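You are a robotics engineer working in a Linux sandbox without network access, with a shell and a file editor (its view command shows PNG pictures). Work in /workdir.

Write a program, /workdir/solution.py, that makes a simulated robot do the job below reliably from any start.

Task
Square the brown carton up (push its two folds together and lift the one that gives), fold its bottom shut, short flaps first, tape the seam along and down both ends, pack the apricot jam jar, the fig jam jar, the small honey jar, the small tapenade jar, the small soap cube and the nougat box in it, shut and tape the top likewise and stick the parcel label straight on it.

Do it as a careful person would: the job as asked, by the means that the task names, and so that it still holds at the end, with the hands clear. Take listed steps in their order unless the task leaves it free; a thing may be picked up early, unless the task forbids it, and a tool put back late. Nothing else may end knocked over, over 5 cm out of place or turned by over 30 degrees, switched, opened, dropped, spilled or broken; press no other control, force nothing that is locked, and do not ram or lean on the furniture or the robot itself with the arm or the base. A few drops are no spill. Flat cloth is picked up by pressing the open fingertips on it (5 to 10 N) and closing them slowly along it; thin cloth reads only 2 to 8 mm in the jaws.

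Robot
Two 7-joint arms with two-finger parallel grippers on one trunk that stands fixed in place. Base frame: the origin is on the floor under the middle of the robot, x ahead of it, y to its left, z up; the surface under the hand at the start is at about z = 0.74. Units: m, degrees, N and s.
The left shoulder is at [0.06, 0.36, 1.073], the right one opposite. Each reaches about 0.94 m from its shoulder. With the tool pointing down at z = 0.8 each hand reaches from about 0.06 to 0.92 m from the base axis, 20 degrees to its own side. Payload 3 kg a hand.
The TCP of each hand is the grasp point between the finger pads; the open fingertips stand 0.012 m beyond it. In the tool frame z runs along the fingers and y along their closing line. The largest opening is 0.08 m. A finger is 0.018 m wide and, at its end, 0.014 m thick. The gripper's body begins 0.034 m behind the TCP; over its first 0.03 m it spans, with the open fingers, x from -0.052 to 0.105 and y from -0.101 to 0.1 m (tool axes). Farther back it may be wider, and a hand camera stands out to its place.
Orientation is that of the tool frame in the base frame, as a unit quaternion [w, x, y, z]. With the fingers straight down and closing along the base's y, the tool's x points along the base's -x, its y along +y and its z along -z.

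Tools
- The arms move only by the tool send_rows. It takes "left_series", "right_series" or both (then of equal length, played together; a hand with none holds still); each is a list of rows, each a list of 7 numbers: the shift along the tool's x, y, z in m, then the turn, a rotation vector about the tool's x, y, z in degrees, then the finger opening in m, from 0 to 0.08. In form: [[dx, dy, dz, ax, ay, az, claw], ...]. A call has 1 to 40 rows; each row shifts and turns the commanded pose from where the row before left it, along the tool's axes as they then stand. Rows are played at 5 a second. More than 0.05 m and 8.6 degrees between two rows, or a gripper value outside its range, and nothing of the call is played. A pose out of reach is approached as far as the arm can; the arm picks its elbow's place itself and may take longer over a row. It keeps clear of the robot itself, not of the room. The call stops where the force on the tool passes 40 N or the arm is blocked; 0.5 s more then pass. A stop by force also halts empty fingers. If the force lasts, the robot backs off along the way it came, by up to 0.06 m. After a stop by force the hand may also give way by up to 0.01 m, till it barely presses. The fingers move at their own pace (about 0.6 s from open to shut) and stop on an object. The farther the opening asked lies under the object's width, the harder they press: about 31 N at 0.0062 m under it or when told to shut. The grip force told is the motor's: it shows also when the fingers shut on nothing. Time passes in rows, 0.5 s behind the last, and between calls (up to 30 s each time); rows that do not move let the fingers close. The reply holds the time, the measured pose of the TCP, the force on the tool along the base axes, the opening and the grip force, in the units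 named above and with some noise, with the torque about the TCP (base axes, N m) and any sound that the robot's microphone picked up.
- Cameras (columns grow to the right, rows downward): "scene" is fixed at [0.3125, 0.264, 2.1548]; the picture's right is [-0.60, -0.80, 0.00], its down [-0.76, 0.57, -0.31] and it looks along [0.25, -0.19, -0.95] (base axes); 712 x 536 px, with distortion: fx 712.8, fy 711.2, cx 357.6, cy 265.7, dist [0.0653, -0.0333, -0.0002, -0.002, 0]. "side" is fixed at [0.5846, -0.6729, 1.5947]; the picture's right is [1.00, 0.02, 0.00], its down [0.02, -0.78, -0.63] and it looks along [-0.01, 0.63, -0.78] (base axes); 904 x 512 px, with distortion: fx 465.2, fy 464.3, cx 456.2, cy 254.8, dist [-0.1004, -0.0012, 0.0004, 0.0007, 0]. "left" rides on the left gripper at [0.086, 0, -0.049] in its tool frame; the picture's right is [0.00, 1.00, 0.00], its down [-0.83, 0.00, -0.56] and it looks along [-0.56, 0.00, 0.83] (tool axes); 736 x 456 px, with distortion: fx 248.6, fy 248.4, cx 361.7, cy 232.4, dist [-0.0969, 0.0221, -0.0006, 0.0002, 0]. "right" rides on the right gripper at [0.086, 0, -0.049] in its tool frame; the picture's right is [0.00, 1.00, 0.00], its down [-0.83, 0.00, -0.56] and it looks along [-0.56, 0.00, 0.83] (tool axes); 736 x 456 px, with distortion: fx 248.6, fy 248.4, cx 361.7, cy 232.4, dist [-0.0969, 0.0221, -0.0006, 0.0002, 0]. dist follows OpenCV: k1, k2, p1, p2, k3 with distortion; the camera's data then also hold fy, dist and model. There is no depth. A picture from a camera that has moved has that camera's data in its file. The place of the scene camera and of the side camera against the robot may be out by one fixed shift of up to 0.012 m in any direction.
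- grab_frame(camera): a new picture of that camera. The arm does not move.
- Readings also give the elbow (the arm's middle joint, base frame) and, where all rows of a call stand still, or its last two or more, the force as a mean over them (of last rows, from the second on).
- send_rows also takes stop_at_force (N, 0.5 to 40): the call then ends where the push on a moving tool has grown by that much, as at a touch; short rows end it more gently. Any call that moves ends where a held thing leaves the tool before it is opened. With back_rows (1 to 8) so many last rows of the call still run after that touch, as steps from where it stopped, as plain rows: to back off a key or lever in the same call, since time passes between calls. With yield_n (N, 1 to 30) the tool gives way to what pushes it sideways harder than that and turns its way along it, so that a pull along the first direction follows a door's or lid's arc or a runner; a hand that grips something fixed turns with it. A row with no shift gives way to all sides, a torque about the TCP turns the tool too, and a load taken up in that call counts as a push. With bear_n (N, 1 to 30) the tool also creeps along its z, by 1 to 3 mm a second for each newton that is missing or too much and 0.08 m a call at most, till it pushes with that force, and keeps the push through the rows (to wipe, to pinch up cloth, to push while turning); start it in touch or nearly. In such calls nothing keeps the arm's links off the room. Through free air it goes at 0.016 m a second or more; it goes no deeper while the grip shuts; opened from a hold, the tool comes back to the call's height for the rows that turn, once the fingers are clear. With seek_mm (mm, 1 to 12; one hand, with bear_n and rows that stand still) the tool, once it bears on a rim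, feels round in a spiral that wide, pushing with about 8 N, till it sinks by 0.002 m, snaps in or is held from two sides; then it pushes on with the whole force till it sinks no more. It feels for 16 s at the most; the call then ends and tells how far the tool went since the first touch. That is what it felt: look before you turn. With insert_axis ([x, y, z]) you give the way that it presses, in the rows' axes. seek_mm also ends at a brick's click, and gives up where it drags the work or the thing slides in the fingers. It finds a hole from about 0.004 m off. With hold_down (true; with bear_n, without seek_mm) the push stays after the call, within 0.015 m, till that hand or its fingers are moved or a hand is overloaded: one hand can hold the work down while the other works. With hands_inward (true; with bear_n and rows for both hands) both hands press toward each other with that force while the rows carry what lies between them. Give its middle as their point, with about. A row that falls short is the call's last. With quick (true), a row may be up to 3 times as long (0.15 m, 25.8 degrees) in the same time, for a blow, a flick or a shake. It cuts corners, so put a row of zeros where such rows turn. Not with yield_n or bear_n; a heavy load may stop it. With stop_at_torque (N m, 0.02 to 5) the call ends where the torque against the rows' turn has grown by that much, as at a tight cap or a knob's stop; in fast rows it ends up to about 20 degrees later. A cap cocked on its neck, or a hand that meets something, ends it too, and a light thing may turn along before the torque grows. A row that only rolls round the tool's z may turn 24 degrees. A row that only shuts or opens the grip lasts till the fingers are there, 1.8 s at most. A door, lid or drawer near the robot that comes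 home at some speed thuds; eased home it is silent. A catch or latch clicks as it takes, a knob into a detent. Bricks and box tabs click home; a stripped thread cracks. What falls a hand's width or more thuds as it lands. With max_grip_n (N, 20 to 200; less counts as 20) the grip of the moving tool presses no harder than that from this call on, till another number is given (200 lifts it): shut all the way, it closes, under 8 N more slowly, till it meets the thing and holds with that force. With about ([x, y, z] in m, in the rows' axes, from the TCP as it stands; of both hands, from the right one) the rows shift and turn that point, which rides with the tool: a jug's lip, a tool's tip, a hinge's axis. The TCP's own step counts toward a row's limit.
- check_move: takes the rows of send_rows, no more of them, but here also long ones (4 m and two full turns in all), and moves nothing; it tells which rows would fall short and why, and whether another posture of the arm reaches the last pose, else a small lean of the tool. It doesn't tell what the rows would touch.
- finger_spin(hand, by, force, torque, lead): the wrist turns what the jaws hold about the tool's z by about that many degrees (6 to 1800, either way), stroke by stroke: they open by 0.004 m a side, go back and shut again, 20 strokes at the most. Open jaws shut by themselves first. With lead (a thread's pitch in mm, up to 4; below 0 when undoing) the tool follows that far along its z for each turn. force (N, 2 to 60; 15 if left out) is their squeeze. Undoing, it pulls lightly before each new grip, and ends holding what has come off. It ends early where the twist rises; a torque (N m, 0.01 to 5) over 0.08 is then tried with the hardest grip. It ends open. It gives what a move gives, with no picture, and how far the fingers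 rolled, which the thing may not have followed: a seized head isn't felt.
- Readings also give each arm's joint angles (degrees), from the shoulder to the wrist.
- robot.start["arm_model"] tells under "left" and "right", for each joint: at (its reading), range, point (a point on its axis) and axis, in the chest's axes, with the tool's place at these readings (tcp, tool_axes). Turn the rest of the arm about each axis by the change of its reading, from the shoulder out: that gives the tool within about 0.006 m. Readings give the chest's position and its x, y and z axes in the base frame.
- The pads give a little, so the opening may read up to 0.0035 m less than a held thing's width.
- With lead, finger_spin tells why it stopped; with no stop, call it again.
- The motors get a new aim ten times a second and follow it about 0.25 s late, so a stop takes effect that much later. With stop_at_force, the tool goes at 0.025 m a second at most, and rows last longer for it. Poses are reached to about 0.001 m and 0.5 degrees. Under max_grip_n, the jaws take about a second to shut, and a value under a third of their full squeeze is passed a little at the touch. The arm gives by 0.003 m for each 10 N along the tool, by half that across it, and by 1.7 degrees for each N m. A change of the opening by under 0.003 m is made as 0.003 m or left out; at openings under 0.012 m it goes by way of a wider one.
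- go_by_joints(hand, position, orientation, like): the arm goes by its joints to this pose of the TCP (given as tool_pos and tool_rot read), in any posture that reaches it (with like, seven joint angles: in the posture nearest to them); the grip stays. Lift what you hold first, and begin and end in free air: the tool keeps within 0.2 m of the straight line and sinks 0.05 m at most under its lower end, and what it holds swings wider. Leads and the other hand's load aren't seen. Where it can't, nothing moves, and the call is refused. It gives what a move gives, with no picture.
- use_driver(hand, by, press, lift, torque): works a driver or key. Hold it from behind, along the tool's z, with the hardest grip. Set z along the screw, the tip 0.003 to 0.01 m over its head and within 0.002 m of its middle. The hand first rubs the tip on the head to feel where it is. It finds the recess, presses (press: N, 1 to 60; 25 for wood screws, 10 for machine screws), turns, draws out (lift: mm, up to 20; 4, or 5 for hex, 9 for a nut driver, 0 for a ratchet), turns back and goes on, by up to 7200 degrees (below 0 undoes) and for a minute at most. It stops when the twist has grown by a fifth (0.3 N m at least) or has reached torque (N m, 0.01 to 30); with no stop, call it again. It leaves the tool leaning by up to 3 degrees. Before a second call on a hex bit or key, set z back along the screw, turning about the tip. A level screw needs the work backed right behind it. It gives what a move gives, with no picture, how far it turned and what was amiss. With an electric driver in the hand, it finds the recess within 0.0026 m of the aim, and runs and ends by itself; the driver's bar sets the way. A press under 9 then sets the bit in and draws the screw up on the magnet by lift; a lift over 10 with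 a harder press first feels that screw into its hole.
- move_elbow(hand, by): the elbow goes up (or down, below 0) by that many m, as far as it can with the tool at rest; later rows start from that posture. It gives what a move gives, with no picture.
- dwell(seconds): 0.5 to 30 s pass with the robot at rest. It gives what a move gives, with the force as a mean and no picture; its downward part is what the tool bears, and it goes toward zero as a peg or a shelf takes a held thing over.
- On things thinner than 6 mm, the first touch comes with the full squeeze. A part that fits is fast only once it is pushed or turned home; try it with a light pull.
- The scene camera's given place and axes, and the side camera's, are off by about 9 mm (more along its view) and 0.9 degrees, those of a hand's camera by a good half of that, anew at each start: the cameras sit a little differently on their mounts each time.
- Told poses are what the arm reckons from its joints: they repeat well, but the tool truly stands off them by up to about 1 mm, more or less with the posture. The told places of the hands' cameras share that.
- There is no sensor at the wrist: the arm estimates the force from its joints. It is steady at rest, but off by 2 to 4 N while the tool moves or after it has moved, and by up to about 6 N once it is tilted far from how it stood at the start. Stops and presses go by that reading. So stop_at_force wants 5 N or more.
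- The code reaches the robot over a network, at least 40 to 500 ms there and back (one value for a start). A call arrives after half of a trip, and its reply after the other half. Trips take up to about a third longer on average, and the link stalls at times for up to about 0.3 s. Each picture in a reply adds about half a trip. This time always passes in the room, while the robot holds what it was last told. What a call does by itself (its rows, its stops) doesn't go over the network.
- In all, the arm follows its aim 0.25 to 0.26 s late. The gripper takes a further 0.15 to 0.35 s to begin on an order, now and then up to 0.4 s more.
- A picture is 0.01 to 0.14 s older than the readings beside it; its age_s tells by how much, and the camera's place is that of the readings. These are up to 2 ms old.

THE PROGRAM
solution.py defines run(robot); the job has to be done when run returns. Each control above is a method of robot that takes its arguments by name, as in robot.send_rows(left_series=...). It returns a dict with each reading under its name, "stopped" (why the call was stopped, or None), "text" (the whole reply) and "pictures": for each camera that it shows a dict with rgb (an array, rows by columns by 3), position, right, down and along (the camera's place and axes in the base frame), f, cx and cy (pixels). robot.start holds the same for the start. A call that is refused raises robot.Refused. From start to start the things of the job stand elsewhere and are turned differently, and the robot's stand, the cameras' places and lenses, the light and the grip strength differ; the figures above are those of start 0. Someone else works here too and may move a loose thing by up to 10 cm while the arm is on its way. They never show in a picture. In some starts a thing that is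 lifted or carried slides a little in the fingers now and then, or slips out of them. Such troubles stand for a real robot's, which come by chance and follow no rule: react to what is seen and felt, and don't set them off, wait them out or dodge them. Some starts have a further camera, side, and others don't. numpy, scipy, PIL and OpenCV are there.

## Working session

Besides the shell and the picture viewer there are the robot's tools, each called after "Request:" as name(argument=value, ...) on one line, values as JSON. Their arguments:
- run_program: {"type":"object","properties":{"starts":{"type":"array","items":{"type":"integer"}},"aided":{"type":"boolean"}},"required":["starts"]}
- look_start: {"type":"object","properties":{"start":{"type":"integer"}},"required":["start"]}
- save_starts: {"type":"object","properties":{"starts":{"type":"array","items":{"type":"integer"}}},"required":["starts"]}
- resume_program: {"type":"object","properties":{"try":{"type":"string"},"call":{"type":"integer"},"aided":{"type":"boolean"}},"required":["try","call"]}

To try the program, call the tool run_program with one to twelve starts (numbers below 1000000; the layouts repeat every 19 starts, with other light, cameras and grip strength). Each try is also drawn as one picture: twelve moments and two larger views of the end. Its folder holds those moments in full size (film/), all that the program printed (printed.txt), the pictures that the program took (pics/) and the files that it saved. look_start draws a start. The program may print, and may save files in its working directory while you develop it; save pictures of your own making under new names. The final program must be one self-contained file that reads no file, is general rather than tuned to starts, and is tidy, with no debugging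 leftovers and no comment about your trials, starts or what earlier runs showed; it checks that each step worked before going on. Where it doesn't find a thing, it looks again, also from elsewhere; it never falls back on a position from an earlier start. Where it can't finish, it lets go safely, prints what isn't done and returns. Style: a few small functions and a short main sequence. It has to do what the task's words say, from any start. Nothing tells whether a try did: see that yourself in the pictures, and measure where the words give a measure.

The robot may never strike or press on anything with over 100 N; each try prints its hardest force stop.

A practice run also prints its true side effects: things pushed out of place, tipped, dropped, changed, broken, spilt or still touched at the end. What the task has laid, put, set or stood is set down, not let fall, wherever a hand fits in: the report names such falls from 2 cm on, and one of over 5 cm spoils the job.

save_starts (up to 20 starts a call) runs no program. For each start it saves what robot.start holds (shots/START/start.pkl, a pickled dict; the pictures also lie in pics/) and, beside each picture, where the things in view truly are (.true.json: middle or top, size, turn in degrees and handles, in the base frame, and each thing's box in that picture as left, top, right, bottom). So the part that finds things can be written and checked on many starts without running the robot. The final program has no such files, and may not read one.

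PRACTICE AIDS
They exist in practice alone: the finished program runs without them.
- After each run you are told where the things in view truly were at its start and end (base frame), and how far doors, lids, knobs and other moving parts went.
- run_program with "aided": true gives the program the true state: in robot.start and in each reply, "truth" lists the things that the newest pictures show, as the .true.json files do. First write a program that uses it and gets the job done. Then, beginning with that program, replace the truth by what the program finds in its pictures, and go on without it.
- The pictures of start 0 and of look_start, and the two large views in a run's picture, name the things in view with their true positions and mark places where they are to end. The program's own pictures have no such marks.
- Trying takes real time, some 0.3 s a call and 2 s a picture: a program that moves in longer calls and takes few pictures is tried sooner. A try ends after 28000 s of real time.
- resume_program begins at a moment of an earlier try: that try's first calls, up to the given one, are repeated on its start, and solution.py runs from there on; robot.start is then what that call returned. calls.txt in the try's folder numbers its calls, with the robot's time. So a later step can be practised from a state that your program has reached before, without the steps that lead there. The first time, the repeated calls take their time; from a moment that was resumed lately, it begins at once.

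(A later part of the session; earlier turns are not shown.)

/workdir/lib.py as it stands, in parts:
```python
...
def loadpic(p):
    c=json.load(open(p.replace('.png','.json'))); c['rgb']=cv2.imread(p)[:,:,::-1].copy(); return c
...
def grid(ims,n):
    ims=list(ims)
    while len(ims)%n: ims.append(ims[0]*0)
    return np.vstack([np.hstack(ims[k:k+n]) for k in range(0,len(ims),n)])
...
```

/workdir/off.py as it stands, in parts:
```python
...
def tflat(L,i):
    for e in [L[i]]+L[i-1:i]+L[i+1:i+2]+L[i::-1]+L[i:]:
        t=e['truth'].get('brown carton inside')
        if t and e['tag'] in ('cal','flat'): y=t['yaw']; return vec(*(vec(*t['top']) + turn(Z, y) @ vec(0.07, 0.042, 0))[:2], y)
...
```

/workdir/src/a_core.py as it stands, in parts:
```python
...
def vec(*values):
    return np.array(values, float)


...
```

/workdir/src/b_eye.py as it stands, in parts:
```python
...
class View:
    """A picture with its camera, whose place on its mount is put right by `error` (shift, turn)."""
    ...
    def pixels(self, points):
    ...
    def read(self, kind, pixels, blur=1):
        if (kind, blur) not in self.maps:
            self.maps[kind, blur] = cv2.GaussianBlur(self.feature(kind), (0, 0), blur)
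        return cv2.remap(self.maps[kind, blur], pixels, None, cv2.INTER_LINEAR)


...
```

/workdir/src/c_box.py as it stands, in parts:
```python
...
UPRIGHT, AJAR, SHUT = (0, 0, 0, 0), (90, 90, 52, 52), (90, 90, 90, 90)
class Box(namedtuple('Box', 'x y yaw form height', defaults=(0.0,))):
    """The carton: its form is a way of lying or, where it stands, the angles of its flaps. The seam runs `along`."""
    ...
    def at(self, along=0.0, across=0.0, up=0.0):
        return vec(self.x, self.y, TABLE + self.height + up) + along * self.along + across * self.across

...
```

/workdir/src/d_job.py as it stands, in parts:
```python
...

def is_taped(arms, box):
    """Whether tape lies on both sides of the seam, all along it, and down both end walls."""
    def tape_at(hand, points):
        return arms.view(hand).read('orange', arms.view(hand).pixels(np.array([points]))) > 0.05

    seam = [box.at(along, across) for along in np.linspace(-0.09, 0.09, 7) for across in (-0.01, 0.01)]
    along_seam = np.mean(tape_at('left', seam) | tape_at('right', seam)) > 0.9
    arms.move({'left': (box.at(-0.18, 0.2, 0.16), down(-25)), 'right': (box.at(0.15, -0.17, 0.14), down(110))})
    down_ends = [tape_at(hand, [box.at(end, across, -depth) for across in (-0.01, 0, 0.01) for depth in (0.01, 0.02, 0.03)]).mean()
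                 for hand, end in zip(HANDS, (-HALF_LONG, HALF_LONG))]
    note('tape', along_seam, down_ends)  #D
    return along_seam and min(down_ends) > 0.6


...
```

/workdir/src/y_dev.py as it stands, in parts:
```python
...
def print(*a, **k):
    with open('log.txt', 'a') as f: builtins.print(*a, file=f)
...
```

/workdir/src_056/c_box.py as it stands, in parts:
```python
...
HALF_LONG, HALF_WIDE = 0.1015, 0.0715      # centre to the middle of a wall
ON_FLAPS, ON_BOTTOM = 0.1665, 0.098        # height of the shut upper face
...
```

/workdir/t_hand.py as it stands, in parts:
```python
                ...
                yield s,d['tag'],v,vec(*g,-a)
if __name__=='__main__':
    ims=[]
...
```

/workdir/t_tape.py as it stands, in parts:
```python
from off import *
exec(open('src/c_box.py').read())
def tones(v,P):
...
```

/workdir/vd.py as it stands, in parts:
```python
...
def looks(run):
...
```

View /workdir/v/a.png

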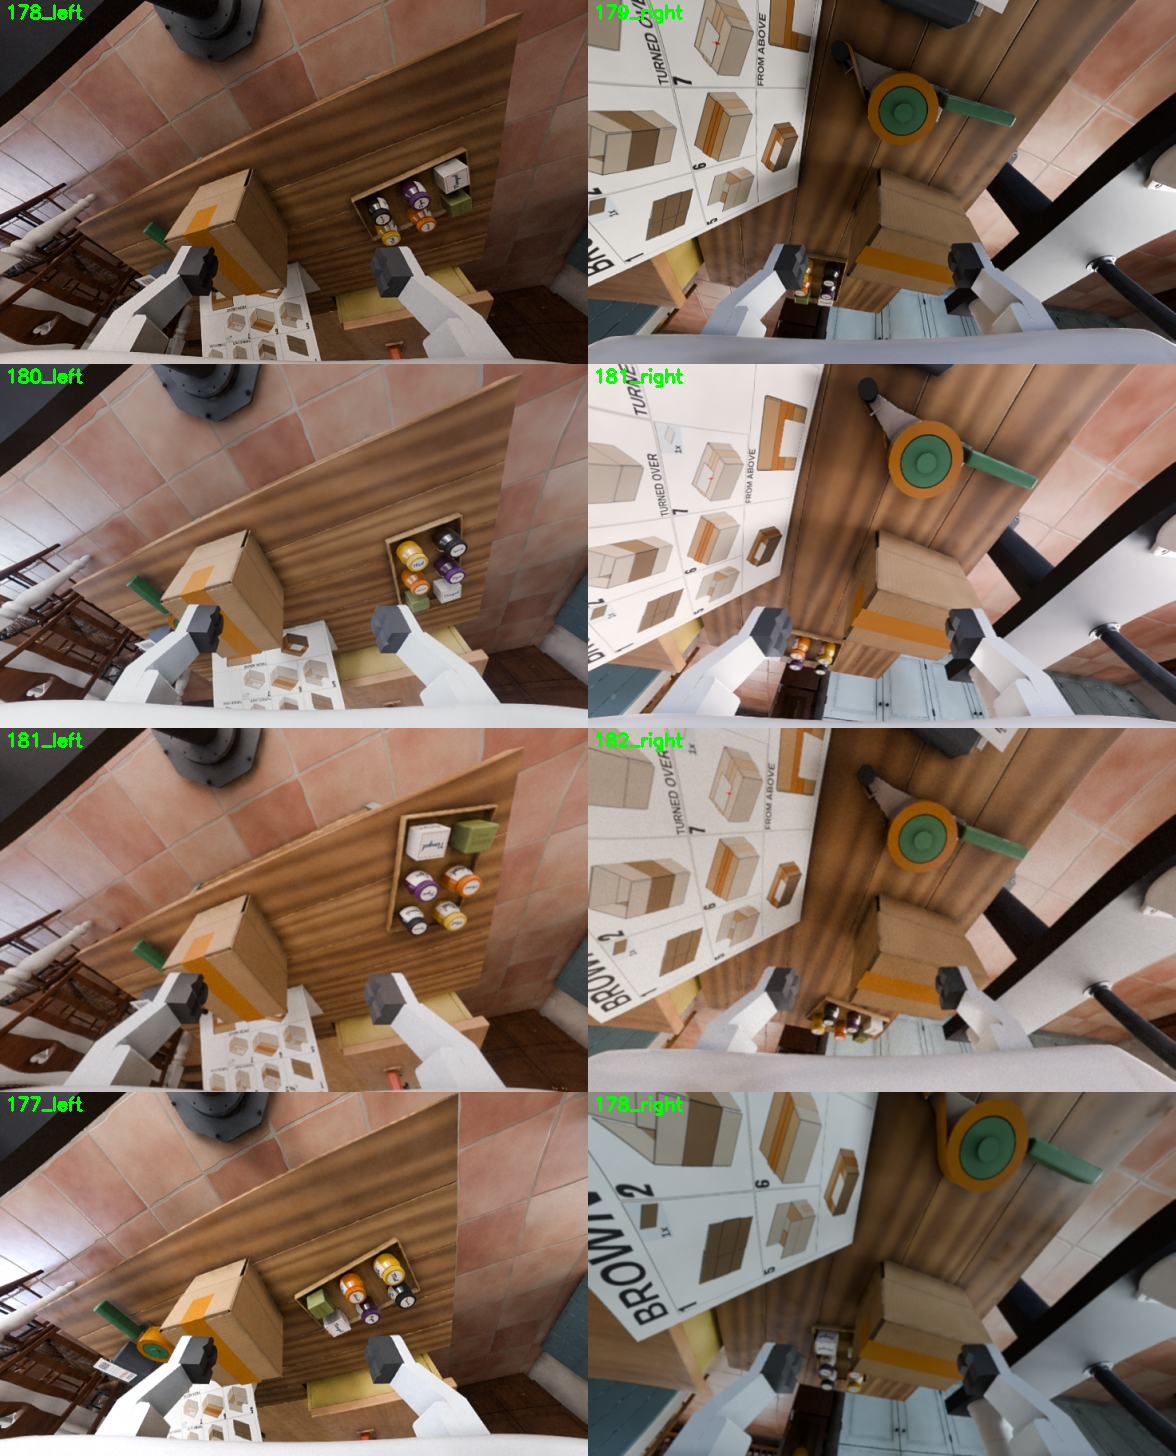

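```bash
cd /workdir && cat > t_tab.py <<'E'
from off import *
exec(open('src/c_box.py').read())
def tabcases(runs):
    for run in runs:
        L=looks(run)
        for i,d in enumerate(L):
            if d['tag']=='is_taped':
                t=[e['truth']['brown carton inside'] for e in L[max(0,i-3):i+2] if 'brown carton inside' in e['truth']][-1]
                box=Box(*t['top'][:2],(t['yaw']+90)%180-90,SHUT,ON_FLAPS if t['top'][2]>0.85 else ON_BOTTOM)
                yield run,d,View(loadpic(d['file']),vec(*d['err'])),box
if __name__=='__main__':
    ims=[]; seen=set()
    for run,d,v,box in tabcases([f'runs/064_start{s}' for s in (59,61,62,63,64,65,67,44)]):
        if (run,d['cam']) in seen: continue
        seen.add((run,d['cam'])); end=-HALF_LONG if d['cam']=='left' else HALF_LONG
        P=np.array([[box.at(end,a,-z) for a in (-0.01,0,0.01) for z in (0.01,0.02,0.03)]]); px=v.pixels(P); c=px[0].mean(0).astype(int)
        Q=v.pixels(np.array([[box.at(end,a,-z) for a in (-0.05,0.05) for z in (0.01,0.02,0.03)]]))
        im=cv2.resize(v.rgb[c[1]-40:c[1]+40,c[0]-40:c[0]+40,::-1],None,fx=4,fy=4,interpolation=cv2.INTER_CUBIC)
        for p in np.vstack([px[0],Q[0]]): cv2.circle(im,tuple(int(x) for x in (p-c+40.5)*4),1,(255,0,0),-1)
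        cv2.putText(im,run[-2:]+d['cam'],(5,18),0,0.6,(0,255,0),2); ims.append(im)
        lg=np.log(v.rgb.astype(np.float32)+12); ton=np.dstack([lg[...,0]-lg[...,1],lg[...,1]-lg[...,2],lg[...,1]])
        print(run[-2:],d['cam'],cv2.remap(ton,px,None,1)[0].reshape(3,3,3).mean(0).round(2).tolist(),'card',cv2.remap(ton,Q,None,1)[0].mean(0).round(2))
    cv2.imwrite('v/a.png',grid(ims,4))
E
python t_tab.py | sed 's/\(\.[0-9][0-9]\)[0-9]*/\1/g'
```

```text
59 left [[0.43, 1.01, 4.84], [0.43, 1.02, 4.84], [0.43, 1.02, 4.84]] card [0.2  0.22 5.04]
59 right [[0.33, 0.54, 4.09], [0.34, 0.57, 4.05], [0.36, 0.56, 4.03]] card [0.35 0.56 4.08]
61 left [[0.40, 1.01, 5.03], [0.40, 1.03, 5.03], [0.40, 1.03, 5.03]] card [0.14 0.18 5.24]
61 right [[0.46, 1.00, 4.19], [0.37, 0.49, 3.91], [0.34, 0.44, 4.03]] card [0.38 0.43 3.89]
62 left [[0.28, 0.43, 5.13], [0.30, 0.43, 5.11], [0.28, 0.43, 5.11]] card [0.1  0.11 5.25]
62 right [[0.54, 1.41, 4.38], [0.56, 1.75, 4.38], [0.56, 1.73, 4.38]] card [0.35 0.42 4.42]
63 left [[0.44, 1.0, 4.82], [0.44, 1.02, 4.80], [0.44, 1.04, 4.82]] card [0.21 0.2  5.02]
63 right [[0.46, 0.89, 4.17], [0.37, 0.55, 3.90], [0.36, 0.52, 3.95]] card [0.36 0.52 3.83]
64 left [[0.20, 0.21, 5.36], [0.20, 0.20, 5.38], [0.20, 0.21, 5.38]] card [0.22 0.22 5.37]
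64 right [[0.5, 1.37, 4.23], [0.52, 1.25, 3.97], [0.52, 1.25, 3.98]] card [0.4  0.71 3.82]
65 left [[0.34, 0.43, 5.07], [0.34, 0.44, 5.07], [0.34, 0.44, 5.07]] card [0.15 0.14 5.22]
65 right [[0.40, 0.68, 4.28], [0.40, 0.62, 4.32], [0.40, 0.62, 4.32]] card [0.38 0.61 4.32]
67 left [[0.37, 0.92, 5.0], [0.37, 0.93, 5.0], [0.37, 0.94, 4.98]] card [0.13 0.19 5.19]
67 right [[0.37, 0.61, 4.11], [0.34, 0.55, 4.19], [0.34, 0.56, 4.17]] card [0.35 0.52 4.14]
44 left [[0.37, 0.85, 5.15], [0.37, 0.86, 5.15], [0.37, 0.86, 5.15]] card [0.14 0.17 5.33]
44 right [[0.46, 1.23, 4.01], [0.49, 1.37, 3.98], [0.49, 1.37, 3.97]] card [0.29 0.55 3.99]
```

View /workdir/v/a.png

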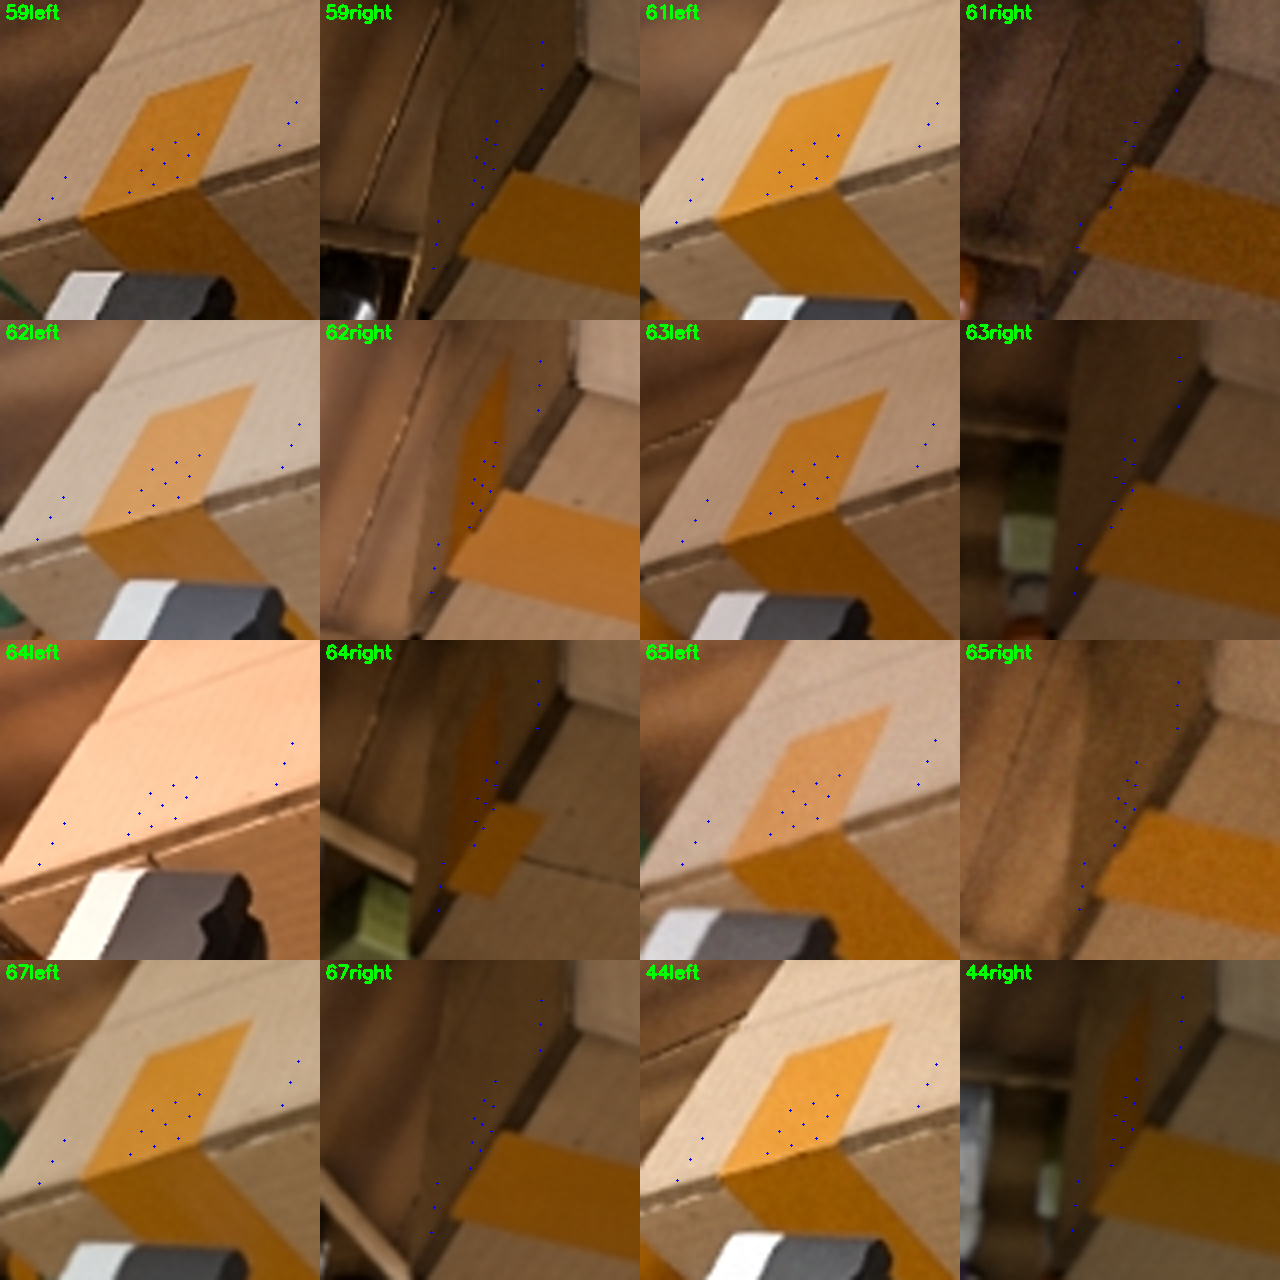

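```bash
cd /workdir && ls && wc -l src/*.py e.py && cat e.py && cat src/a_core.py
```

```text
B
L
__pycache__
base.py
chk.py
crop.py
e.py
err.pkl
fake.py
gt.py
kin.py
lay.py
layouts.pkl
leaf.pkl
lib.py
mont.py
off.py
old
ortho.py
pics
pk.py
runs
shots
solution.py
sq.py
src
src_056
src_059
src_062
src_063
start0
t.py
t1.py
t2.py
t_box.py
t_box2.py
t_cal.py
t_cal2.py
t_cal3.py
t_col.py
t_conf.py
t_far.py
t_flat.py
t_gun.py
t_gun2.py
t_gun3.py
t_gun4.py
t_gun5.py
t_gun6.py
t_hand.py
t_hand2.py
t_hand3.py
t_jump.py
t_leaf.py
t_o.py
t_rise.py
t_room.py
t_tab.py
t_tape.py
t_th.py
tabs.py
v
vd.py
  193 src/a_core.py
  263 src/b_eye.py
  515 src/c_box.py
  250 src/d_job.py
   86 src/y_dev.py
   33 e.py
 1340 total
STATE=None
CALL0=STATE['call'] if STATE else 0
LABS=[[0.62, -0.454], [0.74, -0.507], [0.714, -0.402], [0.689, -0.509], [0.67, -0.513], [0.733, -0.415], [0.653, -0.568], [0.714, -0.51], [0.689, -0.404], [0.612, -0.463], [0.637, -0.414], [0.674, -0.517], [0.636, -0.512], [0.64, -0.364], [0.715, -0.356], [0.6, -0.363], [0.598, -0.456], [0.664, -0.419], [0.659, -0.562]]
def layout():
    c=A.robot.all.get('parcel label',{'centre':LABS[0]})['centre']; return int(np.argmin([np.hypot(c[0]-l[0],c[1]-l[1]) for l in LABS]))
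def experiment(job, steps):
    global open_tube, RISING
    k=layout(); arms=job.arms
    if k in (0,3):
        first=open_tube
        def open_tube(a,x,y):
            global open_tube
            open_tube=first; n=[0]; f=a.follow
            def follow(*args):
                n[0]+=1
                if n[0]==(4 if k==0 else 3): raise Failed('test of the half-open carton')
                f(*args)
            a.follow=follow
            try: first(a,x,y)
            finally: del a.follow
    if k==4: RISING=(*RISING[:2],(0.059,0.061,0.063,0.0645,0.066,0.068,0.07))
    seal,shut=job.seal,job.shut; count=[0]
    def counted():
        count[0]+=1
        if count[0]>3: raise Failed('three attempts')
        Taping.PRISED=0.0004 if count[0]==1 else 0.0015
        shut()
    job.shut=counted
    top=job.turn_over
    def reset(step):
        def go(): count[0]=0; step()
        return go
    return [(t,reset(s)) for t,s in steps]
"""Erect a carton, tape its bottom, pack six goods, tape its top and label it."""
from collections import namedtuple
from contextlib import contextmanager, suppress
from copy import copy
from functools import partial
from itertools import combinations, product

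import cv2
import numpy as np
from scipy.optimize import least_squares
from scipy.spatial.transform import Rotation

X, Y, Z = np.eye(3)
HANDS = ('left', 'right')
SIDES = {'left': Y, 'right': -Y}
TABLE = 0.74
RIGHT_SHOULDER = np.array([0.06, -0.36, 1.073])
USUAL = (15, -15, 0, 135, 0, 60, 15)       # joint angles of an arm with its fingers down


class Failed(Exception):
    """A move or a step did not work."""


# ---------------------------------------------------------------- geometry

def vec(*values):
    return np.array(values, float)


def unit(v):
    return np.asarray(v, float) / np.linalg.norm(v)


def sin(degrees):
    return np.sin(np.radians(degrees))


def cos(degrees):
    return np.cos(np.radians(degrees))


def arc(first, last, step=15.0):
    return np.linspace(first, last, int(np.ceil(np.abs(last - first).max() / step)) + 1)


def turn(axis, degrees):
    return Rotation.from_rotvec(unit(axis) * np.radians(degrees)).as_matrix()


def frame(z, x):
    return np.column_stack([x, np.cross(z, x), z])


def down(yaw=0.0):
    """Fingers straight down; at yaw 0 the camera is on the robot's side."""
    return turn(Z, yaw) @ frame(-Z, -X)


def lean(side, degrees, camera=1):
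    """Hand leaning toward `side`, its camera on the upper (1) or lower (-1) side."""
    return frame(-side * sin(degrees) - Z * cos(degrees),
                 camera * (Z * sin(degrees) - side * cos(degrees)))


def touch(point, normal, rot, claw, gap=0.0):
    """Hand pose whose fingertips stand `gap` off the plane through `point`."""
    reach = abs(rot[:, 0] @ normal) * 0.009 + abs(rot[:, 1] @ normal) * (claw / 2 + 0.014)
    return point + (gap + reach) * normal - 0.012 * rot[:, 2], rot, claw


# ---------------------------------------------------------------- motion

class Arms:
    """Moves both hands through waypoints (position, rotation, opening); None keeps a value."""

    def __init__(self, robot):
        self.robot, self.reading = robot, robot.start
        self.aim = {h: self.pose(h) for h in HANDS}
        self.claw = {h: min(0.08, max(0.0, self.width(h))) for h in HANDS}
        self.errors, self.views = {h: np.zeros(6) for h in HANDS}, {}

    def call(self, control, **arguments):
        try:
            self.reading, self.views = getattr(self.robot, control)(**arguments), {}
        except self.robot.Refused as refusal:
            self.aim = {h: self.pose(h) for h in HANDS}
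            raise Failed(refusal) from None
        return self.reading

    def pose(self, hand):
        w, x, y, z = self.reading[hand + '_tool_rot']
        return vec(*self.reading[hand + '_tool_pos']), Rotation.from_quat([x, y, z, w]).as_matrix()

    def width(self, hand):
        return self.reading[hand + '_width']

    def rows(self, paths, step, twist):
        rows = {h: [] for h in paths}
        for k in range(max(map(len, paths.values()))):
            legs, count = {}, 1
            for hand, path in paths.items():
                old = (*self.aim[hand], self.claw[hand])
                asked = (*(path[k] if k < len(path) else ()), None, None, None)
                pos, rot, claw = (o if a is None else a for o, a in zip(old, asked))
                spin = Rotation.from_matrix(old[1].T @ rot).as_rotvec()
                legs[hand] = old[1], pos - old[0], spin, claw
                size = max(np.linalg.norm(pos - old[0]) / step, np.degrees(np.linalg.norm(spin)) / twist)
                count = max(count, int(np.ceil(size - 1e-6)))
                self.aim[hand], self.claw[hand] = (pos, rot), claw
            for hand, (rot, shift, spin, claw) in legs.items():
                for i in range(count):
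                    axes = rot @ Rotation.from_rotvec(spin * i / count).as_matrix()
                    rows[hand].append(np.r_[axes.T @ shift / count, np.degrees(spin) / count, claw].tolist())
        return rows

    def move(self, paths, step=0.04, twist=8.0, **options):
        """Plays the paths; returns True where a stop that was asked for ended them."""
        paths = {h: p if isinstance(p, list) else [p] for h, p in paths.items()}
        rows = self.rows(paths, step, twist)
        for first in range(0, len(rows[next(iter(rows))]), 40):
            series = {h + '_series': r[first:first + 40] for h, r in rows.items()}
            stopped = self.call('send_rows', **series, **options)['stopped']
            if stopped or 'out of reach' in self.reading['text']:
                self.aim.update({h: self.pose(h) for h in paths})
                if stopped and 'stop_at_force' in options and 'left the tool' not in stopped:
                    return True
                raise Failed(stopped or 'a pose was out of reach')
        return False

    def follow(self, steps, step=0.04, twist=8.0):
        self.move({h: [poses[h] for poses in steps] for h in HANDS}, step, twist)

    def go(self, hand, pos=None, rot=None, claw=None, **options):
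        return self.move({hand: (pos, rot, claw)}, **options)

    def shift(self, hand, by, **options):
        return self.go(hand, self.aim[hand][0] + by, **options)

    def grip(self, hand, claw, **options):
        self.move({hand: [(None, None, claw), (), (), ()]}, **options)
        return self.width(hand)

    def park(self, spots):
        """Brings the hands up to the spots, fingers down and open, and the arms into their usual posture."""
        paths = {}
        for hand, spot in spots.items():
            pos, rot = self.aim[hand]
            paths[hand] = [(vec(*pos[:2], max(pos[2], min(pos[2] + 0.06, spot[2]))),)]
            if rot[0, 0] > 0.5:
                paths[hand].append((spot, lean(SIDES[hand], 0, -1)))
            paths[hand].append((spot, down(), 0.08))
        self.move(paths)
        for hand in spots:
            self.posture(hand, USUAL)

    def posture(self, hand, joints, pos=None, rot=None):
        """Brings the arm into the posture nearest to these joint angles, with the hand where it is or at a new pose."""
        if pos is not None:
            self.aim[hand] = pos, rot
        elif np.abs(vec(*self.reading[hand + '_joint angles']) - joints).max() < 50:
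            return
        pos, rot = self.aim[hand]
        self.call('go_by_joints', hand=hand, position=pos.tolist(), like=list(joints),
                  orientation=np.roll(Rotation.from_matrix(rot).as_quat(), 1).tolist())

    def home(self, *hands):
        self.park({h: vec(0.45, 0, 1.08) + 0.28 * SIDES[h] for h in hands or HANDS})

    def let_go(self, *hands):
        """Sets down what the hands hold, opens them and lifts them clear."""
        for hand in hands or HANDS:
            self.aim[hand] = self.pose(hand)
            if self.reading[hand + '_grasp_force'] > 5 and self.width(hand) > 0.001:
                with suppress(Failed):
                    self.go(hand, vec(*self.aim[hand][0][:2], TABLE + 0.02), stop_at_force=8)
            with suppress(Failed):
                self.grip(hand, min(0.08, self.width(hand) + 0.02))
                self.shift(hand, 0.09 * Z - 0.04 * self.aim[hand][1][:, 2], step=0.02)

    @contextmanager
    def trying(self, *hands):
        """Lets go where a move fails; the look that follows tells how things stand."""
        try:
            yield
        except Failed as trouble:
            print('Trouble:', trouble)
            self.let_go(*hands)

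    def view(self, hand):
        if hand not in self.views:
            self.views[hand] = View(self.robot.grab_frame(camera=hand)['pictures'][hand], self.errors[hand])
        return self.views[hand]
```

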